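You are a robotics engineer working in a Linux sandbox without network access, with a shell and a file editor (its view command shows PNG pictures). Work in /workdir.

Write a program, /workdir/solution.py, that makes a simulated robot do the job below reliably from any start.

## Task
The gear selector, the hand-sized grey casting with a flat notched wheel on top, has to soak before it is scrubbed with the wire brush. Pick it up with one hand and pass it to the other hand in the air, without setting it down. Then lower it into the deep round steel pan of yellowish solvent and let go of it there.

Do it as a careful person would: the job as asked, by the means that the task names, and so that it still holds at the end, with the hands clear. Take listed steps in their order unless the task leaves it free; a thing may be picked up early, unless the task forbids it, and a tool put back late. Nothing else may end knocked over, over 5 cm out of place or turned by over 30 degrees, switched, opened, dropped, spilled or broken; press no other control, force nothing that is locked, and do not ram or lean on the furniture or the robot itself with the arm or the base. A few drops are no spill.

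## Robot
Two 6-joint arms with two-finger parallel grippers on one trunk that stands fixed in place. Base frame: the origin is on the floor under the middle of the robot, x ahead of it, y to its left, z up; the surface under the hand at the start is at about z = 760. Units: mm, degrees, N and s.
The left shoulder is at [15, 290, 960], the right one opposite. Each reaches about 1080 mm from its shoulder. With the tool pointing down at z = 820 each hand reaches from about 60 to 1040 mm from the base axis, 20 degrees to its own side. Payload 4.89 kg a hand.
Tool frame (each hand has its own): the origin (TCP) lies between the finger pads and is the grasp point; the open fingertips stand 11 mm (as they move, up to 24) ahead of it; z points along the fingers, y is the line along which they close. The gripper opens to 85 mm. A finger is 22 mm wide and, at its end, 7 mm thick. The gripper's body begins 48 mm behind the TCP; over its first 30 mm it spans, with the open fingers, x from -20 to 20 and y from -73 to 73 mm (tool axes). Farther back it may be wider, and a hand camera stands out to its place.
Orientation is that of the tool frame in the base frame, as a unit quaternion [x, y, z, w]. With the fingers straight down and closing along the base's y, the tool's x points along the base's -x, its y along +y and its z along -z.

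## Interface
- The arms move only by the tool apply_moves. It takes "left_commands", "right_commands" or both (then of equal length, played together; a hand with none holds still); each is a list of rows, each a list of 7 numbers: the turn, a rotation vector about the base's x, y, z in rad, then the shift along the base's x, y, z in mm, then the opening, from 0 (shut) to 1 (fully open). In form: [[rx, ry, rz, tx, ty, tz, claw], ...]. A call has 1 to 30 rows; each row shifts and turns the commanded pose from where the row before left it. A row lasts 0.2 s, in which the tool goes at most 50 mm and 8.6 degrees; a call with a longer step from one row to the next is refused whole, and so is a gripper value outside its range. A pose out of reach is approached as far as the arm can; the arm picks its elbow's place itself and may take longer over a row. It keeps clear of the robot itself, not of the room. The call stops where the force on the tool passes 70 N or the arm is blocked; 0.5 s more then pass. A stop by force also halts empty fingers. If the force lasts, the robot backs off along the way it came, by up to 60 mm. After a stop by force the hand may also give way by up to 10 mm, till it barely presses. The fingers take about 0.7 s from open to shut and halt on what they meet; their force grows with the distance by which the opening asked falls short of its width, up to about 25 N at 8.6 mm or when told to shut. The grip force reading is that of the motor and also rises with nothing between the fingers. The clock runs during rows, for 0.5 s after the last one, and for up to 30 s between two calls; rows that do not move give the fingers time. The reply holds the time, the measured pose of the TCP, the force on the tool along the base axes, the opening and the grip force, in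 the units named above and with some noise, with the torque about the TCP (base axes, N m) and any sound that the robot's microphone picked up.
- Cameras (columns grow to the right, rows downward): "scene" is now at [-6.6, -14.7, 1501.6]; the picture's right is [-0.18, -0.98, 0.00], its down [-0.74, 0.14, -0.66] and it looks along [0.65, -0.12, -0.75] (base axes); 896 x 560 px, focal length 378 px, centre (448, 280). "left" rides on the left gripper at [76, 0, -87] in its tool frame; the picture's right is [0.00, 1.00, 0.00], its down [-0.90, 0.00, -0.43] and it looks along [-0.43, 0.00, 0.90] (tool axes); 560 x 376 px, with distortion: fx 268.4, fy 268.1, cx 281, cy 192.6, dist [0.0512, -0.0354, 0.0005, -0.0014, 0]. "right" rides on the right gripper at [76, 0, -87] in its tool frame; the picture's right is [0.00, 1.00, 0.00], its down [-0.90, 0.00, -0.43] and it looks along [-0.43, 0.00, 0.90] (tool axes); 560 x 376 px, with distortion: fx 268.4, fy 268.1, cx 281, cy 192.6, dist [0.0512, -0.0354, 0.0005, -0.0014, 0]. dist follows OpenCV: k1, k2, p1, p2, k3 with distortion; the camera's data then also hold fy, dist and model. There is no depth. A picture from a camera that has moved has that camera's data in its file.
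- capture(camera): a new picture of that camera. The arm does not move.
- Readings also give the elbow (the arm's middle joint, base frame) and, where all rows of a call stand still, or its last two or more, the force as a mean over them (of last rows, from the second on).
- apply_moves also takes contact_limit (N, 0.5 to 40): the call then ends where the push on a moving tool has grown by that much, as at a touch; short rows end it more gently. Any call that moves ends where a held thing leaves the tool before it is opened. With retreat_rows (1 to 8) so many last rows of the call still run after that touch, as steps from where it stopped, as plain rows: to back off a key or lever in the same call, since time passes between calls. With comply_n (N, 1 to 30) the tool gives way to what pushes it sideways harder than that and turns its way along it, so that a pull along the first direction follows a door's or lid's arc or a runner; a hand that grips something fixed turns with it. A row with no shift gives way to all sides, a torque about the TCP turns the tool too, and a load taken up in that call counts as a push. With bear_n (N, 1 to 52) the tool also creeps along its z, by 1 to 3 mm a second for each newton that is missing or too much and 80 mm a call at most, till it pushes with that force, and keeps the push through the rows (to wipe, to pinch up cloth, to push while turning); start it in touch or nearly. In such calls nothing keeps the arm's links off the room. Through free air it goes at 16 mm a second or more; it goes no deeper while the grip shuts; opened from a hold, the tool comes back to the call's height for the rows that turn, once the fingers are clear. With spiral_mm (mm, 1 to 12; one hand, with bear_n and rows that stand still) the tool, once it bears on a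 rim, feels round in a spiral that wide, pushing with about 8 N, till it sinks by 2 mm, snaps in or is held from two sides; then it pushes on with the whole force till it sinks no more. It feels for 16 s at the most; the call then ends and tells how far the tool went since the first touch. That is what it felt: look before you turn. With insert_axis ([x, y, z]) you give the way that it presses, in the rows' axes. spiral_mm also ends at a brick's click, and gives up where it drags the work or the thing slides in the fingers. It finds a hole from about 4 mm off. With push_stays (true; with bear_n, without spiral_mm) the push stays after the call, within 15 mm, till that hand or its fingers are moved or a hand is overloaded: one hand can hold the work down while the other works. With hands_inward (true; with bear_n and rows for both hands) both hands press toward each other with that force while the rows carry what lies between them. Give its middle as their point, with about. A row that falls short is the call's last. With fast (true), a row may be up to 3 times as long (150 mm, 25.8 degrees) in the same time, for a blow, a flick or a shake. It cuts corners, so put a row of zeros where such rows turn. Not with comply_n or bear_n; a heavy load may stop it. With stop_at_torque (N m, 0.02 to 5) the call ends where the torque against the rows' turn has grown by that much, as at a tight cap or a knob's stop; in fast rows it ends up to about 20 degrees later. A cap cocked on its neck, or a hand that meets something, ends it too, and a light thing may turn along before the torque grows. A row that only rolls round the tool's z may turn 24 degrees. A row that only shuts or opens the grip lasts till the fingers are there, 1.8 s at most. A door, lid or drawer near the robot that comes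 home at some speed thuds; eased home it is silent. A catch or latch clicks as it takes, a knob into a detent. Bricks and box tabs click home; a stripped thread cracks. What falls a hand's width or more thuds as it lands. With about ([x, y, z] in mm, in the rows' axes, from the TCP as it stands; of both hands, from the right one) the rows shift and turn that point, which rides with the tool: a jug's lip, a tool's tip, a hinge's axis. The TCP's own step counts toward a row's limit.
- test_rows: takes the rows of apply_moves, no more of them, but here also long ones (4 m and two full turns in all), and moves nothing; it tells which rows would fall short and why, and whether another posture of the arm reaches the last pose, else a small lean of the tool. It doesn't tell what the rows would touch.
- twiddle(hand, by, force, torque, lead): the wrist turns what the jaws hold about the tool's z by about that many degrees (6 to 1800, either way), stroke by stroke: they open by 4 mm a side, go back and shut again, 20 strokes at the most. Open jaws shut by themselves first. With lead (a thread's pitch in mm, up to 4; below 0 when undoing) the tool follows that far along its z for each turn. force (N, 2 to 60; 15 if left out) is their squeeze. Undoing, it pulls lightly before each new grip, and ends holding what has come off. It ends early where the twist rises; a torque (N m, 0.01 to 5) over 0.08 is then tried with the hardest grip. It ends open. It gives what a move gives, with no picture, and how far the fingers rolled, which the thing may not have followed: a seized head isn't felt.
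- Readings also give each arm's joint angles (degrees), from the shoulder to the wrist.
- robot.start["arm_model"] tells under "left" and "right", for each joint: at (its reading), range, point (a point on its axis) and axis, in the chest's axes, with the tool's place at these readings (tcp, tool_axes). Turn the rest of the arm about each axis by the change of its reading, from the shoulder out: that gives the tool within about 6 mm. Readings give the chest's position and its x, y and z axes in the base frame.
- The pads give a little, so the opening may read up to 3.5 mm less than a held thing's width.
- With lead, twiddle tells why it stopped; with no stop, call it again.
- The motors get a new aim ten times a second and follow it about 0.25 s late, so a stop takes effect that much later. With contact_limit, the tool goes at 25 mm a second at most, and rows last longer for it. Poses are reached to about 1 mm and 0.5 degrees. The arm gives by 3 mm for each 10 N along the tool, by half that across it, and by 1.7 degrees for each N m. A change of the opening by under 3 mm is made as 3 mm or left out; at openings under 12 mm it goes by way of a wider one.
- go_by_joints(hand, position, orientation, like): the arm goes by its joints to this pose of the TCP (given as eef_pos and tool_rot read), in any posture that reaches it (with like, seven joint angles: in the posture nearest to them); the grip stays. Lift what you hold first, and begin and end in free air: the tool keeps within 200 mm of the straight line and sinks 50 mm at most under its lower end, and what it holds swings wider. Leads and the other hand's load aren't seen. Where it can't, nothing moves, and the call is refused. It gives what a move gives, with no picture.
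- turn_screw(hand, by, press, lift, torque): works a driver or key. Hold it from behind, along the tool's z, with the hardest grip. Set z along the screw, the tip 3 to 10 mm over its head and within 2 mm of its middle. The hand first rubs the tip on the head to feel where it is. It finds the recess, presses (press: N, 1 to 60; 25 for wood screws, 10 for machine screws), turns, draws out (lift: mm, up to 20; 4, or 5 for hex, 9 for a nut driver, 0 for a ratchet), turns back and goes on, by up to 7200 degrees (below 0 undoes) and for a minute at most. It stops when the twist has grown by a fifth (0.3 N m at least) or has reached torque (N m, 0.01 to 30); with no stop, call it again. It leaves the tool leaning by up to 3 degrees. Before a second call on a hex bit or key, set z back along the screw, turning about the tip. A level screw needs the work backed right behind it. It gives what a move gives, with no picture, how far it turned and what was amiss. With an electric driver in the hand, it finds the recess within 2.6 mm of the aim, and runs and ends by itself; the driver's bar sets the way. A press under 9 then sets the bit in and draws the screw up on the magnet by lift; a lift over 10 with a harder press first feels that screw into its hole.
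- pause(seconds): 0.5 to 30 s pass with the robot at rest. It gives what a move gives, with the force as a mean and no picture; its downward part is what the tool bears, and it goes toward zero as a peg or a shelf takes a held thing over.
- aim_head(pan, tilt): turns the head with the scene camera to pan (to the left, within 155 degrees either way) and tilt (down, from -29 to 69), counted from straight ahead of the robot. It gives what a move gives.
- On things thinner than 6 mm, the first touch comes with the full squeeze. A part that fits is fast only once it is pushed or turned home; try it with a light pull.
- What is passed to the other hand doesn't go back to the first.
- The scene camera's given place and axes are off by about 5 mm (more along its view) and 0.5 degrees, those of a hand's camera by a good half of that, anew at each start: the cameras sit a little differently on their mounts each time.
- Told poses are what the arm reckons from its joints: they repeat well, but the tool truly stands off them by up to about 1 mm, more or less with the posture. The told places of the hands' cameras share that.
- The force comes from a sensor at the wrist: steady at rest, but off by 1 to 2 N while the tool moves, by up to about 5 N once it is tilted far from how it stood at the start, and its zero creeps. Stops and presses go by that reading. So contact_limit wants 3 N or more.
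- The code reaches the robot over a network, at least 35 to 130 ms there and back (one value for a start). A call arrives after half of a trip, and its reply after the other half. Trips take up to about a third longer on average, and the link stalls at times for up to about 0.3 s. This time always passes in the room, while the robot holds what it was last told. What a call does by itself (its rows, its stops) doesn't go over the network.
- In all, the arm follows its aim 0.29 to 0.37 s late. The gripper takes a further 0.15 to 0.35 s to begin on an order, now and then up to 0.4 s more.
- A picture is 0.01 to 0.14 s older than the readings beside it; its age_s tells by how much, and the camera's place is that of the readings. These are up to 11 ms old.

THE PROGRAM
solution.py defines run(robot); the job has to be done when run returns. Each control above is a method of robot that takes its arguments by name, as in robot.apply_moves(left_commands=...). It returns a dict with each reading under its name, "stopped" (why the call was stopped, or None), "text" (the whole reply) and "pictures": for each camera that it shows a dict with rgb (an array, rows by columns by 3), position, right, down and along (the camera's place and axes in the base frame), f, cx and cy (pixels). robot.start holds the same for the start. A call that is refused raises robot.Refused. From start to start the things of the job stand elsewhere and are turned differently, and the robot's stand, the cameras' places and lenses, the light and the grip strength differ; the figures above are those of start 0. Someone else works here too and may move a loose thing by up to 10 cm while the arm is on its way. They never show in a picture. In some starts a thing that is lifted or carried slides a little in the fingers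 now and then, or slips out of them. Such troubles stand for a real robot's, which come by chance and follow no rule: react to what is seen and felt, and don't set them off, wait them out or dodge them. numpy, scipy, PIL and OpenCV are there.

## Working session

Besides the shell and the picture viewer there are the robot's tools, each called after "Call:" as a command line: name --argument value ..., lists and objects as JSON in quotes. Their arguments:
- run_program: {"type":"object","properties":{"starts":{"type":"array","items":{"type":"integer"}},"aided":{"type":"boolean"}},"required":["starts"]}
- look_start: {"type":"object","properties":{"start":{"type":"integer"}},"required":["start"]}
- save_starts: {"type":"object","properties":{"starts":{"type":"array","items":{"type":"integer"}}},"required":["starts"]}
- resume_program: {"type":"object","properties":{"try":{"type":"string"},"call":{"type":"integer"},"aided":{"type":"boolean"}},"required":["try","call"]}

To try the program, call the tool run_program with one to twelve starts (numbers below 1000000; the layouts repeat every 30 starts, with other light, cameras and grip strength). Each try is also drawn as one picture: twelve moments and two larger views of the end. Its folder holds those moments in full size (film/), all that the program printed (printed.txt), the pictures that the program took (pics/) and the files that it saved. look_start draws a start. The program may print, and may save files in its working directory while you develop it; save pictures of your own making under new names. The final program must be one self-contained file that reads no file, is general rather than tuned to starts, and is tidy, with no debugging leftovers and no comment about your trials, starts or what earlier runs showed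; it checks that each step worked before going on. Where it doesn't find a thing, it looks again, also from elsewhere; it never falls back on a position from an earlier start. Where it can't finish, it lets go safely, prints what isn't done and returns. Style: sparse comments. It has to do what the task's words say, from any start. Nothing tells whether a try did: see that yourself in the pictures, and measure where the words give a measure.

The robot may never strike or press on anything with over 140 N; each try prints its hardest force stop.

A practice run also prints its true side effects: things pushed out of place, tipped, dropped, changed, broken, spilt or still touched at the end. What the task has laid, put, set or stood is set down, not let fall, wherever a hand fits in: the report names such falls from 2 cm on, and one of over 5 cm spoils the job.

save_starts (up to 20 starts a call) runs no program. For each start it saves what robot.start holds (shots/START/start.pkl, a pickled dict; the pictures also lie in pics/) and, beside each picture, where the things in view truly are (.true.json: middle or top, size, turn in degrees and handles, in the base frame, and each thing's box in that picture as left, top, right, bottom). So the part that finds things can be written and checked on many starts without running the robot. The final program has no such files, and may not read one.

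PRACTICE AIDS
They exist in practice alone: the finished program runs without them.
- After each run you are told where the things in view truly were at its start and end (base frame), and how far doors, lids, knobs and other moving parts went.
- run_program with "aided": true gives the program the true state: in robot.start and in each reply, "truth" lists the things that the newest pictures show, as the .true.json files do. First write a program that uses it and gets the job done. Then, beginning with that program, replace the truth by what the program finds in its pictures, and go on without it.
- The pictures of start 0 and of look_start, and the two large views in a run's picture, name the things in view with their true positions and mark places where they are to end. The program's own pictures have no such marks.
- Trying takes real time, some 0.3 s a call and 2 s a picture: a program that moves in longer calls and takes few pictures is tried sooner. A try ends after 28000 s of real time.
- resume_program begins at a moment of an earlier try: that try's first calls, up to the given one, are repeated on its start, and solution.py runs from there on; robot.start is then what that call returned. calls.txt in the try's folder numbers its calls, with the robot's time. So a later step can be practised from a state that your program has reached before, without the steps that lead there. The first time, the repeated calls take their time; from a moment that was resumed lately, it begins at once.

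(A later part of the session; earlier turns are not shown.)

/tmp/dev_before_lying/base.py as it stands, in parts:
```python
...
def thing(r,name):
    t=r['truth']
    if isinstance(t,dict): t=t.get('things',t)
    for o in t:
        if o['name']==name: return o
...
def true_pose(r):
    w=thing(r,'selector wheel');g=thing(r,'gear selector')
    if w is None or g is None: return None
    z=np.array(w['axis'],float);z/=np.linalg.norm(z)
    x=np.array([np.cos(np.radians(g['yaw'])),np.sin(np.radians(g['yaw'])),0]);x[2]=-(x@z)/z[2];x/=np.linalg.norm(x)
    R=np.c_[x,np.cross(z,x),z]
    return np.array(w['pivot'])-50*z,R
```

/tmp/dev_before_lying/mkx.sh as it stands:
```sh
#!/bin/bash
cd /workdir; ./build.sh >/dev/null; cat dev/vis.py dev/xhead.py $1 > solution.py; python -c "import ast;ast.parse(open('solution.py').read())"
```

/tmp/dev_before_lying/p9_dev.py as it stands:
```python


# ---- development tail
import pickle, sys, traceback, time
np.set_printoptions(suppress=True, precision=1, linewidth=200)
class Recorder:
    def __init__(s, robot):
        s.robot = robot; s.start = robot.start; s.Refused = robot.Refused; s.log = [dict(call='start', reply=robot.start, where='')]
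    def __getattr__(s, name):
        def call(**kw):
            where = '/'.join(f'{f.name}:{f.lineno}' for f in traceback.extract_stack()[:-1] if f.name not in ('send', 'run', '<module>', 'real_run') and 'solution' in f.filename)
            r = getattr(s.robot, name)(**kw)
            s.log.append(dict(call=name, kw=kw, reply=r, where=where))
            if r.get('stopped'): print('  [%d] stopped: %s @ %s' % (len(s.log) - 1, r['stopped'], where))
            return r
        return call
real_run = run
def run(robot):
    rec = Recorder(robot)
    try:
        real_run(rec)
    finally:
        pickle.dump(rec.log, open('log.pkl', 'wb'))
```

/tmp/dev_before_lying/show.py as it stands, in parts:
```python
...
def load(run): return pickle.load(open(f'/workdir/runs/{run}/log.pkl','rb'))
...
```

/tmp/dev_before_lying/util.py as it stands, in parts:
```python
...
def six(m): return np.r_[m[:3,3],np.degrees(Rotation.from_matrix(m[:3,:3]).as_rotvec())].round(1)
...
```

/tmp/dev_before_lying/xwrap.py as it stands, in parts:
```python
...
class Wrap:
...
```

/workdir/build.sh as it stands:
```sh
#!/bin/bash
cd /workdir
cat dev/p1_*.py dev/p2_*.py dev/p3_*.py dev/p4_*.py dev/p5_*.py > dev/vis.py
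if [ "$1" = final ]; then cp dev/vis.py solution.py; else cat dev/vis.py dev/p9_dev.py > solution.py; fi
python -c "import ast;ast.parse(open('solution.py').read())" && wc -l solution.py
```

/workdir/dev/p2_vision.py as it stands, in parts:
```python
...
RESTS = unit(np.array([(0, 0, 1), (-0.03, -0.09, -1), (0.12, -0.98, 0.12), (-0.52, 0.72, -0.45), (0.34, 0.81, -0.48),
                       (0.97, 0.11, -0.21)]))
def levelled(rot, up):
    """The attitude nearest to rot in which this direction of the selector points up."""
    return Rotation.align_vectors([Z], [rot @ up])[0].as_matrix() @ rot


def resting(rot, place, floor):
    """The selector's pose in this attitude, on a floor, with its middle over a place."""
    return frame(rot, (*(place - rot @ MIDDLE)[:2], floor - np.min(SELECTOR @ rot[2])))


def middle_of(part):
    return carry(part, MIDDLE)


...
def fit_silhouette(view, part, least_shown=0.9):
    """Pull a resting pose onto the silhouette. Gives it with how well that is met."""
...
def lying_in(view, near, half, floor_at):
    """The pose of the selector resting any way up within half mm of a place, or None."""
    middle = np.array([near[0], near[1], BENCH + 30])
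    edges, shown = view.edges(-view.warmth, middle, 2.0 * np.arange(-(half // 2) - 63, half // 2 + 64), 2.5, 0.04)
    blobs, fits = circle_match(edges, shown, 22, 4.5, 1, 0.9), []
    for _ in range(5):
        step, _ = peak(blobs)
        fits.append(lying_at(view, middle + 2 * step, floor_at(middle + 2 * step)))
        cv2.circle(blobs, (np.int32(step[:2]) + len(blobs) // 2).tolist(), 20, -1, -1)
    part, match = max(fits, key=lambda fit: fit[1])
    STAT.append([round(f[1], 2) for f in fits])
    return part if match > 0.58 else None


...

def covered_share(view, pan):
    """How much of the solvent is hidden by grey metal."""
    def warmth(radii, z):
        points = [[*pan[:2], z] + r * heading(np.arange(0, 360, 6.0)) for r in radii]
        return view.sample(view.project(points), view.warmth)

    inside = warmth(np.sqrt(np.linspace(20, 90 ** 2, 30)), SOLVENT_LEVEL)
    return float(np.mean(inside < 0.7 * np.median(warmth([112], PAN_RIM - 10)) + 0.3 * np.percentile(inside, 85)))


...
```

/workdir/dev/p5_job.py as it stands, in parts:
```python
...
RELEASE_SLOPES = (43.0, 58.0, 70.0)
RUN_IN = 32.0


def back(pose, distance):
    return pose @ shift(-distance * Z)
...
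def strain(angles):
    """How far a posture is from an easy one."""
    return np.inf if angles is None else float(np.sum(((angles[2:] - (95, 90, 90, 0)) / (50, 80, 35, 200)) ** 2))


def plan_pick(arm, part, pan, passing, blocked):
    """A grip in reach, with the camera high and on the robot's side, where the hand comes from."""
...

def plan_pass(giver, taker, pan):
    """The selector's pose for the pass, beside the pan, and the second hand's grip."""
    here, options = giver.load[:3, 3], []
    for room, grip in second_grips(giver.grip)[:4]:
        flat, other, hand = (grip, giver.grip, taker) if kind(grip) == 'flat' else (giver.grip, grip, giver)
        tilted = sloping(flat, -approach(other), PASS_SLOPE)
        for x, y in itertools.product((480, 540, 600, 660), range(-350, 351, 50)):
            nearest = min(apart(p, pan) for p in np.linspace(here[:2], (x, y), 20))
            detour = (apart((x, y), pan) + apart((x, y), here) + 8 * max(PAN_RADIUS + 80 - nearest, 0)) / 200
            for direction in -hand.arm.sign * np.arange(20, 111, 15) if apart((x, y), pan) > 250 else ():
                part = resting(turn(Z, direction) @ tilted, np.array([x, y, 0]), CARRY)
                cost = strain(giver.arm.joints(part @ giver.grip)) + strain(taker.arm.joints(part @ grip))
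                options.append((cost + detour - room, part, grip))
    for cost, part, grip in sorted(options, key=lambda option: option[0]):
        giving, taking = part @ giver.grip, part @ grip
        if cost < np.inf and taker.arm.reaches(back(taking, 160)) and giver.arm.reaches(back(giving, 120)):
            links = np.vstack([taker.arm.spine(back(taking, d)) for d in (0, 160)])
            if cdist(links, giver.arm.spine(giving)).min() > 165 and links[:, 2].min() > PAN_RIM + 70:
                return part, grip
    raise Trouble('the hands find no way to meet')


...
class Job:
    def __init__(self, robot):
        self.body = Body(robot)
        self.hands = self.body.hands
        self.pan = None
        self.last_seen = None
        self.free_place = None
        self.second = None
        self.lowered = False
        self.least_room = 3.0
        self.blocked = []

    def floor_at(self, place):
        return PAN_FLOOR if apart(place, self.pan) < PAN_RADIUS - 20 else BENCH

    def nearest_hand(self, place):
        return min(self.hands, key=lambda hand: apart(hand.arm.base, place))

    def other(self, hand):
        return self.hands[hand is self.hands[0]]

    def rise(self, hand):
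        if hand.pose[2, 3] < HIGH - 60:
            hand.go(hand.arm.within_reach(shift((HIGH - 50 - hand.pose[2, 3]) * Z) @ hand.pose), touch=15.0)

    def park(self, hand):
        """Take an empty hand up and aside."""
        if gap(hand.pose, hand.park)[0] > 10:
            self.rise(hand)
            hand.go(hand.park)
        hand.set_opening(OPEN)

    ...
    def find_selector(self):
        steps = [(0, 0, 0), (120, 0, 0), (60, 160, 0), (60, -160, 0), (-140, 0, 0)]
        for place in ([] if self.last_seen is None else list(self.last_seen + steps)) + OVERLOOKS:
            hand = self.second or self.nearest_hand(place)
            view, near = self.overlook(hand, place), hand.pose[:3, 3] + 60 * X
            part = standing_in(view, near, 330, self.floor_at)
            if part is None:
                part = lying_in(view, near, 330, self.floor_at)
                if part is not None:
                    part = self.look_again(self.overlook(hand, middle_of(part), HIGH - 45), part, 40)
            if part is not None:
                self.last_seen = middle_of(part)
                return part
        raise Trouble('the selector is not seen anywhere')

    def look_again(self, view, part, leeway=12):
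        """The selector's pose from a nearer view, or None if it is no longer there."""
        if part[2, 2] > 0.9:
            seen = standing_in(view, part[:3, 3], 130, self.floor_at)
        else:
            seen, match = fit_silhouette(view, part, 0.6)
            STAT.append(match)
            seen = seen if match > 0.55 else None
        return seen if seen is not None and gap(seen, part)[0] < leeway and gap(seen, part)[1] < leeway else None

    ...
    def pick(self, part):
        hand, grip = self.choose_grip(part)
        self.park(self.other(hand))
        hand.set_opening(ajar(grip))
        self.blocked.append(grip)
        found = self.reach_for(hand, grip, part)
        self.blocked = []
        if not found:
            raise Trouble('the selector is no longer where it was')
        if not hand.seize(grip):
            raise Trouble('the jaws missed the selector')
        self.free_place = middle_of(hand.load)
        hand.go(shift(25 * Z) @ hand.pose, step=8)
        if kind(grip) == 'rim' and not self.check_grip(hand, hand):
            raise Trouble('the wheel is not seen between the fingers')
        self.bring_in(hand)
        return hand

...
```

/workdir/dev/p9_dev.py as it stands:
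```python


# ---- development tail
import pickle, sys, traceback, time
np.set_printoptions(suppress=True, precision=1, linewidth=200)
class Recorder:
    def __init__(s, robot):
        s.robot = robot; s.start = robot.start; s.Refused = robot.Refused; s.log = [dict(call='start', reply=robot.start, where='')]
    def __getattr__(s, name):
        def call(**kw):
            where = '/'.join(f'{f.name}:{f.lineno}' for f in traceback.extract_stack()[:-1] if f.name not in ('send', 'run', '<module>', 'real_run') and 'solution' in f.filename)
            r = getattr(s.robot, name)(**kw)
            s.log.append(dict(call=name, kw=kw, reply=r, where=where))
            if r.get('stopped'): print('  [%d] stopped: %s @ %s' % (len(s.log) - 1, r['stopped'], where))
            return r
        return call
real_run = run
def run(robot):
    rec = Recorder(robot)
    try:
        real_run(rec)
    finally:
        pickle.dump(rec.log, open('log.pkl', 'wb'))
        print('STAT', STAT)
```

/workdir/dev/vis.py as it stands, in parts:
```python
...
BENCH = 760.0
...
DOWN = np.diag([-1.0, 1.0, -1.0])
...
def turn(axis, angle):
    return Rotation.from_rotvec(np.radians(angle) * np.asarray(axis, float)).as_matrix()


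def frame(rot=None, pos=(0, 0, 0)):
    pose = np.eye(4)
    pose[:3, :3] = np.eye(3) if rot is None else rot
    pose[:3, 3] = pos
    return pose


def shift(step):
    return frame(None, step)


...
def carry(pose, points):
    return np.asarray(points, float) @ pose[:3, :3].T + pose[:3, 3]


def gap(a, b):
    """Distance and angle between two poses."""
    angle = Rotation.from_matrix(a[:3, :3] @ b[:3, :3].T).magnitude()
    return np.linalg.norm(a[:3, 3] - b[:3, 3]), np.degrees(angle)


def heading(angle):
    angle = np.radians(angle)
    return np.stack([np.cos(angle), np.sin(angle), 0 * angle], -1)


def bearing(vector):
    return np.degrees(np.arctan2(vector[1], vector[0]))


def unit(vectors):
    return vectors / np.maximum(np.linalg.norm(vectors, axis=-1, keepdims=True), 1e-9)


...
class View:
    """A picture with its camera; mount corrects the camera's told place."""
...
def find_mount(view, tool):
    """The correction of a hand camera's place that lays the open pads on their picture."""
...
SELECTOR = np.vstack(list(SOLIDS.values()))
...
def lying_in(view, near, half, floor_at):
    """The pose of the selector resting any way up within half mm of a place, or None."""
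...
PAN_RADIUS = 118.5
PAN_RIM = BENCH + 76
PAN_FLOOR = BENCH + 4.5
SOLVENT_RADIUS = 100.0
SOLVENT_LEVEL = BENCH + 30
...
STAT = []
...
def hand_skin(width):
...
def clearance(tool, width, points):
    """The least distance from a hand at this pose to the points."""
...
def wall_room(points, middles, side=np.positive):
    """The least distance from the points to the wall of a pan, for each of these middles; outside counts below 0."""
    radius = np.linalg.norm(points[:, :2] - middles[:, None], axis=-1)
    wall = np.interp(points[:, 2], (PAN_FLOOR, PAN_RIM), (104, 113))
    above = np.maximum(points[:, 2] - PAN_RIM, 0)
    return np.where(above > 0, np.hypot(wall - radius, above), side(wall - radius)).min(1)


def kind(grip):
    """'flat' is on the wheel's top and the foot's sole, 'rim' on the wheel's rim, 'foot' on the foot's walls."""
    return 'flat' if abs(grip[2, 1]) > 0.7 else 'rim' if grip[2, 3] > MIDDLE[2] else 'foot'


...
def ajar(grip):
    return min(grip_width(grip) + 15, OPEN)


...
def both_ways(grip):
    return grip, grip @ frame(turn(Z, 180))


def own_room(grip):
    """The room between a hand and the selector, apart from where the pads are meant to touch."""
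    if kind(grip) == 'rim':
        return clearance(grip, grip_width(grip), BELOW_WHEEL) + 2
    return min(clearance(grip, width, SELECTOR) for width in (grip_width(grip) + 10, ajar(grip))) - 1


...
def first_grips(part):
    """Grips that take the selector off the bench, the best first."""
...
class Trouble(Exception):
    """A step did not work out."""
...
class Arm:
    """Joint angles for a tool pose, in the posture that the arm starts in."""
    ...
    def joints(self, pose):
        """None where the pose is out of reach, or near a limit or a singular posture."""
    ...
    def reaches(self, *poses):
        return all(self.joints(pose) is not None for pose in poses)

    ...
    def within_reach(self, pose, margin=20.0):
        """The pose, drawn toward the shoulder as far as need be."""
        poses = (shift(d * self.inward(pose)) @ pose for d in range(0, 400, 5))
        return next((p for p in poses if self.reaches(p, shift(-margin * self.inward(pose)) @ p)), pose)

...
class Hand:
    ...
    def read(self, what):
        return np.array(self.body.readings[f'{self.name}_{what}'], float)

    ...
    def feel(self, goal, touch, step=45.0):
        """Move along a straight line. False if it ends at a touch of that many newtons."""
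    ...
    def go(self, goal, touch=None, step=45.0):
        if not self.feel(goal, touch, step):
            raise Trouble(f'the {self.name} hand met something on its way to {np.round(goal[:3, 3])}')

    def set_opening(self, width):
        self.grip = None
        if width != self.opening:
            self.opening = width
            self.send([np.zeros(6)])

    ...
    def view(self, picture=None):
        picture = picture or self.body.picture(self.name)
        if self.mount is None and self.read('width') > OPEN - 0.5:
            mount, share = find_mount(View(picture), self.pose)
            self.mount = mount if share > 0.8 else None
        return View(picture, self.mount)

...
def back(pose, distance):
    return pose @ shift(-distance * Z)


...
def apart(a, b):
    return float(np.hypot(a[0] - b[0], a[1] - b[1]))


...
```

```bash
cd /workdir && cat > /tmp/t1.py <<'E'
import sys;sys.path.insert(0,'/workdir/dev')
from show import *
L=load('017_start1')
st={}
for k,l in enumerate(L):
    r=l['reply'];st.update({q:v for q,v in r.items() if q!='pictures'})
    if k in (1,2,3,4,5,6,93,101,103) and l['call']=='capture':
        print(k,l['kw'],[(o['name'],np.round(o['centre']),o.get('yaw'),o.get('size')) for o in r.get('truth',[]) if 'centre' in o])
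T=true_pose(L[101]['reply']['truth']);print(T.round(2))
pan=np.array([*thing(L[101]['reply']['truth'],'parts wash pan')['centre'][:2],836.])
print(pan, 'part to wall', (np.linalg.norm(carry(T,SELECTOR)[:,:2]-pan[:2],axis=1)).min())
arms={h:Arm(L[0]['reply']['arm_model'][h],np.array(L[0]['reply']['chest position']),g) for h,g in(('left',1),('right',-1))}
floor=carry(T,SELECTOR)[:,2].min();print(floor)
for grip in first_grips(T):
    for way in both_ways(grip):
        tool=T@way
        skin=np.vstack([carry(back(tool,d),hand_skin(ajar(grip))) for d in (0,30,60)])
        print(kind(grip),six(way),'reach',[a.reaches(tool,back(tool,45),shift(25*Z)@tool) for a in arms.values()],'floor',round(skin[:,2].min()-floor),'wall',round(wall_room(skin,pan[None,:2],abs)[0],1),'own',round(own_room(grip),1))
E
python /tmp/t1.py
```

```text
4 {'camera': 'scene'} [('gear selector', array([1029.,  120.,  788.]), 6.0, [122.0, 72.0, 57.0]), ('parts wash pan', array([ 521., -379.,  798.]), -110.0, [240.0, 234.0, 76.0]), ('piston', array([ 520., -810.,  790.]), -60.0, [57.0, 57.0, 60.0])]
6 {'camera': 'right'} [('gear selector', array([1029.,  120.,  788.]), 6.0, [122.0, 72.0, 57.0]), ('parts wash pan', array([ 521., -379.,  798.]), -110.0, [240.0, 234.0, 76.0]), ('wire brush', array([ 794., -364.,  775.]), 68.0, [247.0, 20.0, 30.0])]
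93 {'camera': 'right'} [('gear selector', array([ 612., -248.,  793.]), -49.0, [122.0, 72.0, 57.0]), ('parts wash pan', array([ 521., -379.,  798.]), -110.0, [240.0, 234.0, 76.0]), ('cylinder head', array([350., 750., 782.]), -70.0, [128.0, 128.0, 44.0]), ('roller lever', array([ 575., -222.,  768.]), None, None), ('selector wheel', array([ 617., -242.,  775.]), None, None), ('domed hub cap', array([ 933., -196.,  798.]), -90.0, [56.0, 56.0, 41.0])]
101 {'camera': 'right'} [('gear selector', array([ 612., -248.,  793.]), -49.0, [122.0, 72.0, 57.0]), ('parts wash pan', array([ 521., -379.,  798.]), -110.0, [240.0, 234.0, 76.0]), ('selector wheel', array([ 617., -242.,  775.]), None, None), ('roller lever', array([ 575., -222.,  768.]), None, None), ('wire brush', array([ 794., -364.,  775.]), 68.0, [247.0, 20.0, 30.0]), ('cylinder head', array([350., 750., 782.]), -70.0, [128.0, 128.0, 44.0]), ('domed hub cap', array([ 933., -196.,  798.]), -90.0, [56.0, 56.0, 41.0]), ('flywheel side crankcase', array([ 911., -134.,  789.]), -90.0, [312.0, 293.0, 58.0])]
103 {'camera': 'right'} [('gear selector', array([ 612., -248.,  793.]), -49.0, [122.0, 72.0, 57.0]), ('parts wash pan', array([ 521., -379.,  798.]), -110.0, [240.0, 234.0, 76.0]), ('selector wheel', array([ 617., -242.,  775.]), None, None), ('roller lever', array([ 575., -222.,  768.]), None, None), ('cylinder head', array([350., 750., 782.]), -70.0, [128.0, 128.0, 44.0]), ('wire brush', array([ 794., -364.,  775.]), 68.0, [247.0, 20.0, 30.0]), ('domed hub cap', array([ 933., -196.,  798.]), -90.0, [56.0, 56.0, 41.0])]
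[[   0.66   -0.75    0.06  610.99]
 [  -0.75   -0.65    0.08 -248.02]
 [  -0.02   -0.1    -0.99  821.75]
 [   0.      0.      0.      1.  ]]
[ 521. -379.  836.] part to wall 120.48300678510986
760.1063654961463
foot [ 0.   4.8 -1.   0.   0.   0. ] reach [False, True] floor 42 wall 0.1 own 4.0
foot [  0.    4.8  -1.    0.    0.  180. ] reach [True, True] floor 42 wall 0.1 own 4.0
foot [ 7.   4.8 -1.   0.   0.   0. ] reach [False, True] floor 42 wall 0.0 own 4.0
foot [  7.    4.8  -1.    0.    0.  180. ] reach [True, True] floor 42 wall 0.0 own 4.0
foot [ 0.   4.8 -1.5  0.   5.   0. ] reach [False, True] floor 42 wall 0.1 own 4.0
foot [  0.    4.8  -1.5   7.9   0.  179.8] reach [True, True] floor 42 wall 0.1 own 4.0
foot [ 7.   4.8 -1.5  0.   5.   0. ] reach [False, True] floor 42 wall 0.0 own 4.0
foot [  7.    4.8  -1.5   7.9   0.  179.8] reach [True, True] floor 42 wall 0.0 own 4.0
foot [ 0.   4.8 -1.5  0.  -5.   0. ] reach [False, True] floor 42 wall 0.1 own 4.0
foot [  0.    4.8  -1.5  -7.9  -0.  179.8] reach [True, True] floor 42 wall 0.1 own 4.0
foot [ 7.   4.8 -1.5  0.  -5.   0. ] reach [False, True] floor 42 wall 0.0 own 4.0
foot [  7.    4.8  -1.5  -7.9  -0.  179.8] reach [True, True] floor 42 wall 0.0 own 4.0
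foot [ 0.   4.8 -2.   0.  10.   0. ] reach [False, True] floor 42 wall 0.0 own 4.0
foot [  0.    4.8  -2.   15.7   0.  179.3] reach [True, True] floor 42 wall 0.0 own 4.0
foot [ 7.   4.8 -2.   0.  10.   0. ] reach [False, True] floor 42 wall 0.0 own 4.0
foot [  7.    4.8  -2.   15.7   0.  179.3] reach [True, True] floor 42 wall 0.0 own 4.0
foot [  0.    4.8  -2.    0.  -10.    0. ] reach [False, True] floor 42 wall 0.0 own 4.0
foot [  0.    4.8  -2.  -15.7  -0.  179.3] reach [False, True] floor 42 wall 0.0 own 4.0
foot [  7.    4.8  -2.    0.  -10.    0. ] reach [False, True] floor 41 wall 0.1 own 4.0
foot [  7.    4.8  -2.  -15.7  -0.  179.3] reach [False, True] floor 41 wall 0.1 own 4.0
foot [ 0.   4.8 -2.5  0.  15.   0. ] reach [False, True] floor 42 wall 0.0 own 4.0
foot [  0.    4.8  -2.5  23.5   0.  178.5] reach [True, True] floor 42 wall 0.0 own 4.0
foot [ 7.   4.8 -2.5  0.  15.   0. ] reach [False, True] floor 42 wall 0.0 own 4.0
foot [  7.    4.8  -2.5  23.5   0.  178.5] reach [True, True] floor 42 wall 0.0 own 4.0
foot [  0.    4.8  -2.5   0.  -15.    0. ] reach [False, True] floor 41 wall 0.1 own 4.0
foot [  0.    4.8  -2.5 -23.5  -0.  178.5] reach [False, True] floor 41 wall 0.1 own 4.0
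foot [  7.    4.8  -2.5   0.  -15.    0. ] reach [False, True] floor 41 wall 0.1 own 4.0
foot [  7.    4.8  -2.5 -23.5  -0.  178.5] reach [False, True] floor 41 wall 0.1 own 4.0
foot [ 0.   4.8 -3.   0.  20.   0. ] reach [False, True] floor 42 wall 0.2 own 4.0
foot [  0.    4.8  -3.   31.3   0.  177.3] reach [True, True] floor 42 wall 0.2 own 4.0
foot [ 7.   4.8 -3.   0.  20.   0. ] reach [False, True] floor 42 wall 0.0 own 4.0
foot [  7.    4.8  -3.   31.3   0.  177.3] reach [True, True] floor 42 wall 0.0 own 4.0
foot [  0.    4.8  -3.    0.  -20.    0. ] reach [False, True] floor 41 wall 0.0 own 4.0
foot [  0.    4.8  -3.  -31.3  -0.  177.3] reach [False, True] floor 41 wall 0.0 own 4.0
foot [  7.    4.8  -3.    0.  -20.    0. ] reach [False, True] floor 41 wall 0.0 own 4.0
foot [  7.    4.8  -3.  -31.3  -0.  177.3] reach [False, True] floor 41 wall 0.0 own 4.0
foot [ 0.   4.8 -3.5  0.  25.   0. ] reach [False, True] floor 42 wall 0.2 own 4.0
foot [  0.    4.8  -3.5  39.    0.  175.7] reach [True, True] floor 42 wall 0.2 own 4.0
foot [ 7.   4.8 -3.5  0.  25.   0. ] reach [False, True] floor 42 wall 0.0 own 4.0
foot [  7.    4.8  -3.5  39.    0.  175.7] reach [True, True] floor 42 wall 0.0 own 4.0
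foot [  0.    4.8  -3.5   0.  -25.    0. ] reach [False, True] floor 42 wall 0.0 own 4.0
foot [  0.    4.8  -3.5 -39.   -0.  175.7] reach [False, True] floor 42 wall 0.0 own 4.0
foot [  7.    4.8  -3.5   0.  -25.    0. ] reach [False, True] floor 42 wall 0.0 own 4.0
foot [  7.    4.8  -3.5 -39.   -0.  175.7] reach [False, True] floor 42 wall 0.0 own 4.0
foot [ 0.   4.8 -4.   0.  30.   0. ] reach [False, True] floor 42 wall 0.1 own 4.0
foot [  0.    4.8  -4.   46.6   0.  173.9] reach [True, True] floor 42 wall 0.1 own 4.0
foot [ 7.   4.8 -4.   0.  30.   0. ] reach [False, True] floor 42 wall 0.0 own 4.0
foot [  7.    4.8  -4.   46.6   0.  173.9] reach [True, True] floor 42 wall 0.0 own 4.0
foot [  0.    4.8  -4.    0.  -30.    0. ] reach [False, True] floor 42 wall 0.1 own 4.0
foot [  0.    4.8  -4.  -46.6  -0.  173.9] reach [False, True] floor 42 wall 0.1 own 4.0
foot [  7.    4.8  -4.    0.  -30.    0. ] reach [False, True] floor 42 wall 0.0 own 4.0
foot [  7.    4.8  -4.  -46.6  -0.  173.9] reach [False, True] floor 42 wall 0.0 own 4.0
foot [ 0.   4.8 -4.5  0.  35.   0. ] reach [False, True] floor 42 wall 0.1 own 4.0
foot [  0.    4.8  -4.5  54.1   0.  171.7] reach [True, True] floor 42 wall 0.1 own 4.0
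foot [ 7.   4.8 -4.5  0.  35.   0. ] reach [False, True] floor 42 wall 0.1 own 4.0
foot [  7.    4.8  -4.5  54.1   0.  171.7] reach [True, True] floor 42 wall 0.1 own 4.0
foot [  0.    4.8  -4.5   0.  -35.    0. ] reach [False, True] floor 42 wall 0.0 own 4.0
foot [  0.    4.8  -4.5 -54.1  -0.  171.7] reach [False, True] floor 42 wall 0.0 own 4.0
foot [  7.    4.8  -4.5   0.  -35.    0. ] reach [False, True] floor 42 wall 0.0 own 4.0
foot [  7.    4.8  -4.5 -54.1  -0.  171.7] reach [False, True] floor 42 wall 0.0 own 4.0
```

```bash
cd /workdir && python dev/show.py 017_start1 70 93 | cut -c1-170; cat > /tmp/t2.py <<'E'
import sys;sys.path.insert(0,'/workdir/dev')
from show import *
import vis
def hide_wall(view,pan):
    for angle in range(0,360,15):
        out=heading(np.array([angle,angle+15.]))
        view.hide(np.vstack([(*pan[:2],z)+r*out for r,z in ((PAN_RADIUS+3,PAN_RIM),(SOLVENT_RADIUS,SOLVENT_LEVEL),(106,BENCH))]))
L=load('017_start1')
st={};mount=find_mount(View(L[0]['reply']['pictures']['right']),tool(L[0]['reply'],'right'))[0]
pan=np.array([521,-379,836.])
fl=lambda p: PAN_FLOOR if apart(p,pan)<98 else BENCH
for k,l in enumerate(L):
    r=l['reply'];st.update({q:v for q,v in r.items() if q!='pictures'})
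    if k in (93,95,97,99,101,103):
        T=true_pose(r['truth'])
        for hide in (0,1):
            v=View(r['pictures']['right'],mount);P=tool(st,'right');skin=hand_skin(85)
            for side in (-1,1): v.hide(carry(P,skin[(side*skin[:,1]>20)&(skin[:,2]>-70)]))
            if hide: hide_wall(v,pan)
            p=lying_in(v,P[:3,3]+60*X,330,fl)
            print(k,P[:3,3].round(),hide,vis.STAT[-1],None if p is None or T is None else np.round(gap(p,T),1))
E
python /tmp/t2.py
```

```text
 70 210.7 apply_m ach_for:985/go:716/feel:708/do:760 l [737. 219. 825.] w70.3 F[0.0, 0.7, 0.3]
 71 212.2 apply_m 7/seize:727/set_opening:723/do:760 l [737. 219. 825.] w54.5 F[0.0, 0.8, 1.5]
 72 214.1 apply_m 3/pick:1000/go:716/feel:708/do:760 l [738. 219. 850.] w54.0 F[0.0, 0.8, -4.5]
 73 218.0 apply_m ing_in:1011/go:716/feel:708/do:760 l [718. 213. 926.] w54.0 F[0.1, 1.0, -3.8]
 74 220.7 apply_m resent:1027/go:716/feel:708/do:760 l [665. 208. 923.] w54.0 F[0.2, 0.6, -3.9]
 75 223.6 apply_m resent:1028/go:716/feel:708/do:760 l [677. 216. 942.] w54.0 F[0.5, -0.2, -3.5]
 76 224.9 apply_m d_over:1034/set_opening:723/do:760 r [ 380. -620. 1100.] w70.3 F[0.6, 0.2, 0.5]
 77 231.0 apply_m d_over:1035/go:716/feel:708/do:760 r [ 542.  108. 1099.] w70.3 F[1.4, -0.4, 0.1]
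 78 232.7 apply_m d_over:1036/go:716/feel:708/do:760 r [589. 140. 997.] w70.3 F[0.5, 0.4, 0.2]
 79 235.1 apply_m d_over:1042/go:716/feel:708/do:760 r [610. 155. 976.] w70.3 F[1.8, 0.9, 0.2]
 80 238.0 apply_m 105/hand_over:1043/feel:708/do:760 r [647. 180. 940.] w70.3 F[-0.8, 0.2, -0.1]
 81 239.5 apply_m 3/seize:727/set_opening:723/do:760 r [647. 180. 940.] w55.9 F[-1.0, -0.1, -0.5]
 82 240.8 apply_m d_over:1050/set_opening:723/do:760 l [678. 215. 943.] w70.3 F[0.3, -0.3, 0.9]
 83 243.3 apply_m d_over:1051/go:716/feel:708/do:760 l [699. 232. 978.] w70.3 F[0.3, -0.6, 0.9]
 84 244.9 apply_m d_over:1053/go:716/feel:708/do:760 l [ 737.  258. 1038.] w70.3 F[0.7, -0.3, 0.7]
 85 249.6 apply_m 54/park:915/go:716/feel:708/do:760 l [ 380.  619. 1099.] w70.3 F[0.1, 0.2, 0.1]
 86 250.9 apply_m 54/park:916/set_opening:723/do:760 l [ 380.  619. 1099.] w85.2 F[0.3, 0.3, 0.2]
 87 254.1 apply_m /hover:1060/go:716/feel:708/do:760 r [606. -22. 949.] w44.4 F[0.4, 0.3, 0.0]
 88 255.5 apply_m ecover:1120/set_opening:723/do:760 r [607. -22. 949.] w59.3 F[0.5, 0.4, -0.4]
 89 259.0 apply_m recover:1121/feel:708/do:760       r [ 586.  -29. 1016.] w59.3 F[0.5, 0.0, -0.3]
 90 260.2 apply_m 21/rise:909/go:716/feel:708/do:760 r [ 586.  -29. 1030.] w59.3 F[1.5, 0.2, -0.4]
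 91 261.7 apply_m verlook:922/set_opening:723/do:760 r [ 586.  -29. 1030.] w85.2 F[1.3, 0.0, -0.5]
 92 266.9 apply_m verlook:923/go:716/feel:708/do:760 r [ 637.   -3. 1080.] w85.2 F[0.6, -0.3, 0.8]
 93   0.0 capture :924/look:741/view:733/picture:771 right part [ 611. -248.  822.] tilt 174
93 [ 637.   -3. 1080.] 0 [0.3, 0.55, 0.25, 0.31, 0.26] None
93 [ 637.   -3. 1080.] 1 [0.3, 0.6, 0.25, 0.26, 0.53] [3.1 3.8]
95 [ 730.  -18. 1080.] 0 [0.37, 0.49, 0.27, 0.26, 0.2] None
95 [ 730.  -18. 1080.] 1 [0.37, 0.55, 0.27, 0.26, 0.2] None
97 [ 641.  107. 1080.] 0 [0.34, 0.32, 0.29, 0.24, 0.43] None
97 [ 641.  107. 1080.] 1 [0.34, 0.4, 0.29, 0.24, 0.43] None
99 [ 697. -163. 1080.] 0 [0.8, 0.36, 0.47, 0.26, 0.44] [3.8 1.9]
99 [ 697. -163. 1080.] 1 [0.79, 0.36, 0.47, 0.26, 0.23] [3.9 1.9]
101 [ 613. -249. 1035.] 0 [0.66, 0.32, 0.66, 0.32, 0.32] [3.7 3.1]
101 [ 613. -249. 1035.] 1 [0.74, 0.38, 0.24, 0.38, 0.34] [3.5 2.6]
103 [ 614. -246. 1080.] 0 [0.64, 0.32, 0.65, 0.25, 0.32] [3.8 2.6]
103 [ 614. -246. 1080.] 1 [0.7, 0.25, 0.35, 0.37, 0.16] [3.6 2.3]
```

```bash
cd /workdir && python - <<'E'
import re
p='dev/p2_vision.py';s=open(p).read()
s=s.replace("""    part, match = max(fits, key=lambda fit: fit[1])
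    STAT.append([round(f[1], 2) for f in fits])
    return part if match > 0.58 else None
""","""    part, match = max(fits, key=lambda fit: fit[1])
    STAT.append([round(f[1], 2) for f in fits])
    return part if match > 0.56 else None
""")
s=s.replace('''def covered_share(view, pan):''','''def without_wall(view, pan):
    """The view with the pan's wall left out, which has the selector's colour."""
    rings = ((PAN_RADIUS + 3, PAN_RIM), (SOLVENT_RADIUS, SOLVENT_LEVEL), (SOLVENT_RADIUS + 6, BENCH))
    for angle in range(0, 360, 15):
        view.hide(np.vstack([(*pan[:2], z) + r * heading(np.array([angle, angle + 15.0])) for r, z in rings]))
    return view


def covered_share(view, pan):''')
open(p,'w').write(s)
p='dev/p5_job.py';s=open(p).read()
s=s.replace("part = lying_in(view, near, 330, self.floor_at)","part = lying_in(without_wall(view, self.pan), near, 330, self.floor_at)")
s=s.replace("seen, match = fit_silhouette(view, part, 0.6)","seen, match = fit_silhouette(without_wall(view, self.pan), part, 0.6)")
s=s.replace('''def plan_pass(giver, taker, pan):''','''def plan_nudge(arm, part, pan):
    """Where the fingers begin and end a short push that takes the selector away from the pan, or None."""
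    middle, points, options = middle_of(part), carry(part, SELECTOR), []
    for slant, spin in itertools.product(range(-80, 81, 10), (0, 180)):
        way = heading(bearing(middle - pan) + slant)
        start = frame(turn(Z, bearing(way) + spin) @ DOWN, (*middle[:2], BENCH + 42))
        start = next(pose for pose in (shift(-d * way) @ start for d in itertools.count(40, 5))
                     if min(clearance(back(pose, d), NUDGE_WIDTH, points) for d in (0, 30)) > 12)
        end = shift(70 * way) @ start
        skin = np.vstack([carry(pose, hand_skin(NUDGE_WIDTH)) for pose in (start, end)])
        if arm.reaches(start, end, back(start, 130), back(end, 70)) and wall_room(skin, pan[None, :2], abs)[0] > 15:
            options.append((abs(slant) + 0.3 * apart(middle + 60 * way, OPEN_BENCH) + 10 * strain(arm.joints(start)),
                            start, end))
    return min(options, key=lambda option: option[0])[1:] if options else None


def plan_pass(giver, taker, pan):''')
s=s.replace("RUN_IN = 32.0\n","RUN_IN = 32.0\nNUDGE_WIDTH = 18.0\nOPEN_BENCH = (580, 0)\n")
s=s.replace('''        self.blocked = []
        raise Trouble('no hand can take hold of the selector where it lies')
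''','''        self.blocked = []
        if PAN_RADIUS < apart(middle_of(part), self.pan) < PAN_RADIUS + 100:
            self.nudge(self.second or hands[0], part)
        raise Trouble('no hand could take hold of the selector where it lay')

    def nudge(self, hand, part):
        """Make room for the fingers between the selector and the pan."""
        poses = plan_nudge(hand.arm, part, self.pan)
        if poses is not None:
            self.park(self.other(hand))
            hand.set_opening(NUDGE_WIDTH)
            hand.go(back(poses[0], 130))
            hand.go(poses[0], touch=5.0)
            hand.feel(poses[1], 9.0)
            hand.go(shift(0.15 * (poses[0] - poses[1])[:3, 3]) @ hand.pose, touch=9.0)
''')
open(p,'w').write(s)
E
./build.sh
cat > /tmp/t3.py <<'E'
import sys;sys.path.insert(0,'/workdir/dev')
from show import *
L=load('017_start1')
T=true_pose(L[101]['reply']['truth']);pan=np.array([521,-379,836.])
arms={h:Arm(L[0]['reply']['arm_model'][h],np.array(L[0]['reply']['chest position']),g) for h,g in(('left',1),('right',-1))}
t=time.time();a,b=plan_nudge(arms['right'],T,pan);print(six(a),six(b),time.time()-t,bearing((b-a)[:3,3]),bearing(middle_of(T)-pan),middle_of(T))
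rng=np.random.default_rng(0)
for k in range(40):
    pan=np.array([rng.uniform(500,700),rng.uniform(-420,-150),836]);ang=rng.uniform(0,360);rest=rng.choice([0,1,1,2,3,4,5])
    R=turn(Z,rng.uniform(0,360))@levelled(np.eye(3),RESTS[rest])
    for d in range(130,250,2):
        T=resting(R,pan+d*heading(ang),BENCH)
        P=carry(T,SELECTOR)
        if np.all(np.linalg.norm(P[:,:2]-pan[:2],axis=1)>np.interp(P[:,2],(760,830,836),(106,114,120))): break
    g=plan_pick(arms['right'],T,pan,False,[])
    n=None if g is not None else plan_nudge(arms['right'],T,pan)
    s=''
    if n is not None:
        step=(n[1]-n[0])[:3,3]*50/70;T2=shift(step)@T
        s=f'slant {(bearing(step)-ang+180)%360-180:.0f} d2 {apart(middle_of(T2),pan):.0f} grip after {plan_pick(arms["right"],T2,pan,False,[]) is not None}'
    print(k,rest,middle_of(T)[:2].round(),d,None if g is None else kind(g),s)
E
python /tmp/t3.py
```

```text
1203 solution.pyTraceback (most recent call last):
  File "/tmp/t3.py", line 6, in <module>
    t=time.time();a,b=plan_nudge(arms['right'],T,pan);print(six(a),six(b),time.time()-t,bearing((b-a)[:3,3]),bearing(middle_of(T)-pan),middle_of(T))
                  ^^^
TypeError: cannot unpack non-iterable NoneType object
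```

```bash
cd /workdir && cat > /tmp/t4.py <<'E'
import sys;sys.path.insert(0,'/workdir/dev')
from show import *
L=load('017_start1')
part=true_pose(L[101]['reply']['truth']);pan=np.array([521,-379,836.])
arm=Arm(L[0]['reply']['arm_model']['right'],np.array(L[0]['reply']['chest position']),-1)
middle, points = middle_of(part), carry(part, SELECTOR)
for W,H in((18,42),(0,45),(18,55)):
  print(W,H)
  for slant, spin in itertools.product(range(-90, 91, 10), (0, 180)):
    way = heading(bearing(middle - pan) + slant)
    start = frame(turn(Z, bearing(way) + spin) @ DOWN, (*middle[:2], BENCH + H))
    start = next(pose for pose in (shift(-d * way) @ start for d in itertools.count(40, 5)) if min(clearance(back(pose, d), W, points) for d in (0, 30)) > 12)
    end = shift(70 * way) @ start
    skin = np.vstack([carry(pose, hand_skin(W)) for pose in (start, end)])
    if abs(slant)>=40: print(slant,spin,round(apart(start[:3,3],middle)),round(apart(start[:3,3],pan)),arm.reaches(start, end, back(start, 130), back(end, 70)),wall_room(skin, pan[None, :2], abs)[0].round(1))
E
python /tmp/t4.py
```

```text
18 42
-90 0 90 185 True 3.8
-90 180 90 185 True 3.8
-80 0 85 169 True 1.2
-80 180 85 169 True 1.2
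-70 0 85 155 True 0.5
-70 180 85 155 True 0.5
-60 0 85 140 True 0.2
-60 180 85 140 False 0.2
-50 0 75 127 True 0.0
-50 180 75 127 False 0.0
-40 0 70 117 True 0.0
-40 180 70 117 True 0.0
40 0 95 108 True 0.3
40 180 95 108 True 0.3
50 0 95 124 True 0.1
50 180 95 124 True 0.1
60 0 95 141 True 0.1
60 180 95 141 True 0.1
70 0 90 156 True 0.4
70 180 90 156 True 0.4
80 0 90 171 True 1.4
80 180 90 171 True 1.4
90 0 85 183 True 3.6
90 180 85 183 True 3.6
0 45
-90 0 90 185 True 10.4
-90 180 90 185 True 10.4
-80 0 90 171 True 8.6
-80 180 90 171 True 8.6
-70 0 85 155 True 4.5
-70 180 85 155 True 4.5
-60 0 80 140 True 0.3
-60 180 80 140 False 0.3
-50 0 70 128 True 0.1
-50 180 70 128 False 0.1
-40 0 70 117 True 0.0
-40 180 70 117 True 0.0
40 0 95 108 True 0.0
40 180 95 108 True 0.0
50 0 95 124 True 0.1
50 180 95 124 True 0.1
60 0 90 140 True 0.1
60 180 90 140 True 0.1
70 0 85 155 True 4.5
70 180 85 155 True 4.5
80 0 85 169 True 8.5
80 180 85 169 True 8.5
90 0 85 183 True 10.3
90 180 85 183 True 10.3
18 55
-90 0 85 183 True 9.9
-90 180 85 183 True 9.9
-80 0 85 169 True 8.0
-80 180 85 169 True 8.0
-70 0 85 155 True 2.6
-70 180 85 155 True 2.6
-60 0 80 140 True 0.2
-60 180 80 140 False 0.2
-50 0 70 128 True 0.0
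-50 180 70 128 False 0.0
-40 0 65 119 True 0.0
-40 180 65 119 True 0.0
40 0 90 109 True 1.0
40 180 90 109 True 1.0
50 0 90 125 True 0.0
50 180 90 125 True 0.0
60 0 90 140 True 0.4
60 180 90 140 True 0.4
70 0 85 155 True 2.6
70 180 85 155 True 2.6
80 0 85 169 True 8.0
80 180 85 169 True 8.0
90 0 85 183 True 9.9
90 180 85 183 True 9.9
```

```bash
cd /workdir && python - <<'E'
p='dev/p5_job.py';s=open(p).read()
a=s.index("def plan_nudge");b=s.index("def plan_pass")
s=s[:a]+'''def plan_nudge(arm, part, pan):
    """Where shut fingers begin and end a short push that takes the selector away from the pan, or None."""
    middle, points, options = middle_of(part), carry(part, SELECTOR), []
    for slant, spin in itertools.product(range(-90, 91, 5), (-90, 90)):
        way = heading(bearing(middle - pan) + slant)
        tool = frame(turn(Z, bearing(way) + spin) @ DOWN, (*middle[:2], BENCH + 45))
        start = next(pose for pose in (shift(-d * way) @ tool for d in itertools.count(40, 5))
                     if min(clearance(back(pose, d), 0, points) for d in (0, 15, 30)) > 10)
        end = shift(70 * way) @ start
        skin = np.vstack([carry(pose, hand_skin(0)) for pose in np.linspace(start, end, 3)])
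        if arm.reaches(start, end, back(start, 130), back(end, 70)) and wall_room(skin, pan[None, :2], abs)[0] > 14:
            cost = abs(slant) + 0.3 * apart(middle + 60 * way, OPEN_BENCH) + 10 * strain(arm.joints(start))
            options.append((cost, start, end))
    return min(options, key=lambda option: option[0])[1:] if options else None


'''+s[b:]
s=s.replace("NUDGE_WIDTH = 18.0\n","").replace("hand.set_opening(NUDGE_WIDTH)","hand.set_opening(0.0)")
open(p,'w').write(s)
E
./build.sh; python /tmp/t3.py
```

```text
1202 solution.py
[ 655.7 -319.1  805.    47.3 -173.7   -0. ] [ 620.2 -258.7  805.    47.3 -173.7   -0. ] 6.804744482040405 120.46988373246417 55.469883732464176 [ 612.63723755 -245.8170166   794.48558047]
0 0 [ 784. -306.] 162 None slant 65 d2 189 grip after True
1 0 [ 662. -415.] 160 rim 
2 1 [ 859. -197.] 172 foot 
3 5 [ 757. -501.] 170 flat 
4 0 [ 717. -278.] 160 rim 
5 0 [ 506. -143.] 166 rim 
6 4 [ 586. -387.] 188 flat 
7 3 [ 353. -253.] 176 flat 
8 2 [ 744. -244.] 160 flat 
9 1 [ 474. -113.] 172 foot 
10 0 [ 569. -465.] 152 None slant -75 d2 172 grip after True
11 0 [ 767. -463.] 154 rim 
12 5 [ 411. -329.] 164 foot 
13 4 [ 562. -157.] 162 None slant 65 d2 189 grip after False
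14 5 [ 543. -477.] 156 None slant -70 d2 179 grip after False
15 1 [ 461. -509.] 162 foot 
16 0 [ 418. -162.] 170 rim 
17 1 [ 542. -124.] 162 foot 
18 0 [ 638. -445.] 172 rim 
19 1 [771. -55.] 172 foot 
20 0 [ 855. -143.] 170 rim 
21 5 [ 851. -408.] 162 None slant 65 d2 189 grip after False
22 5 [ 683. -121.] 170 flat 
23 4 [ 394. -215.] 170 None slant -60 d2 200 grip after True
24 2 [ 379. -336.] 172 None slant -60 d2 202 grip after True
25 0 [ 320. -230.] 184 rim 
26 3 [ 676. -120.] 178 flat 
27 1 [ 684. -102.] 166 foot 
28 4 [ 795. -242.] 166 flat 
29 1 [ 447. -267.] 176 foot 
30 3 [ 459. -325.] 176 flat 
31 5 [ 702. -388.] 158 None slant 70 d2 181 grip after True
32 3 [ 755. -126.] 180 flat 
33 4 [ 540. -275.] 190 flat 
34 3 [ 577. -522.] 184 flat 
35 5 [ 547. -287.] 172 foot 
36 0 [ 626. -328.] 174 rim 
37 1 [ 525. -192.] 148 None slant -85 d2 160 grip after False
38 1 [ 770. -178.] 172 foot 
39 5 [ 780. -235.] 164 foot 
```

```bash
cd /workdir && python - <<'E'
p='dev/p5_job.py';s=open(p).read()
s=s.replace("range(-90, 91, 5), (-90, 90)","range(-90, 91, 10), (-90, 90)")
s=s.replace('''        if PAN_RADIUS < apart(middle_of(part), self.pan) < PAN_RADIUS + 100:
            self.nudge''','''        if self.beside_pan(part):
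            self.nudge''')
s=s.replace('''    def nearest_hand(self, place):''','''    def beside_pan(self, part):
        return PAN_RADIUS < apart(middle_of(part), self.pan) < PAN_RADIUS + 90

    def nearest_hand(self, place):''')
s=s.replace('''        hand.go(shift(25 * Z) @ hand.pose, step=8)
''','''        away = 25 * unit((self.free_place - self.pan) * (1, 1, 0)) * self.beside_pan(hand.load)
        hand.go(hand.arm.within_reach(shift(25 * Z + away) @ hand.pose, 0), step=8)
''')
open(p,'w').write(s)
E
cat > /tmp/x1.py <<'E'
exec(open('/workdir/dev/xwrap.py').read()) if False else None
E
cat dev/xwrap.py dev/p9_dev.py > /tmp/x1.py; cat >> /tmp/x1.py <<'E'
def real_run(robot):
    job=Job(robot); job.pan=np.array([521.,-379,836]); job.second=job.hands[1]; job.last_seen=np.array([606.,-22,900]); job.free_place=np.array([660.,200,900])
    job.run()
run0=run
def run(robot): run0(Wrap(robot))
E
dev/mkx.sh /tmp/x1.py
```

```text
(no output)
```

Call:
resume_program --try "017_start1" --call 92 --aided true

```text
start 1: the program ran to its end; ended at 369 s after 39 calls; force stops 0; side effects: none; picture: runs/018_start1/film.png
truly, at the start (base frame, mm): gear selector middle [1029.0, 120.0, 788.0], turned 6.0 degrees; parts wash pan middle [521.0, -379.0, 798.0], turned -110.0 degrees; wire brush middle [794.0, -364.0, 775.0], turned 68.0 degrees
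truly, at the end (base frame, mm): gear selector middle [529.0, -372.0, 797.0], turned -52.0 degrees; parts wash pan middle [521.0, -379.0, 798.0], turned -110.0 degrees; spark plug middle [350.0, 750.0, 810.0], turned -70.0 degrees; cylinder head middle [350.0, 750.0, 782.0], turned -70.0 degrees; piston middle [520.0, -810.0, 790.0], turned -60.0 degrees; selector wheel middle [534.0, -366.0, 779.0], turned to 0.0 degrees (shut -36.0, open 36.0); stator plate middle [505.0, -895.0, 770.0], turned -80.0 degrees
truly, parts that move: roller lever turns from 0 (shut) to 18 (open) degrees: 0.1 at the start, 0 to 0.1 on the way, 0.1 at the end; selector wheel turns from -36 (shut) to 36 (open) degrees: 0 at the start, 0 to 0 on the way, 0 at the end
Trouble: no hand could take hold of the selector where it lay
  [30] stopped: stopped in row 12 (right hand): the force on the tool changed by as much as was asked; the commanded pose now lies on the row's line, as far along as the tool got @ attempt:1148/lower:1112/feel:716/do:768
STAT [[0.65, 0.24, 0.25, 0.22, 0.5], 0.7330696121338875, [0.76, 0.24, 0.35, 0.37, 0.09], 0.7457792311906815, 0.762893557548523, 0.2877777777777778]
```

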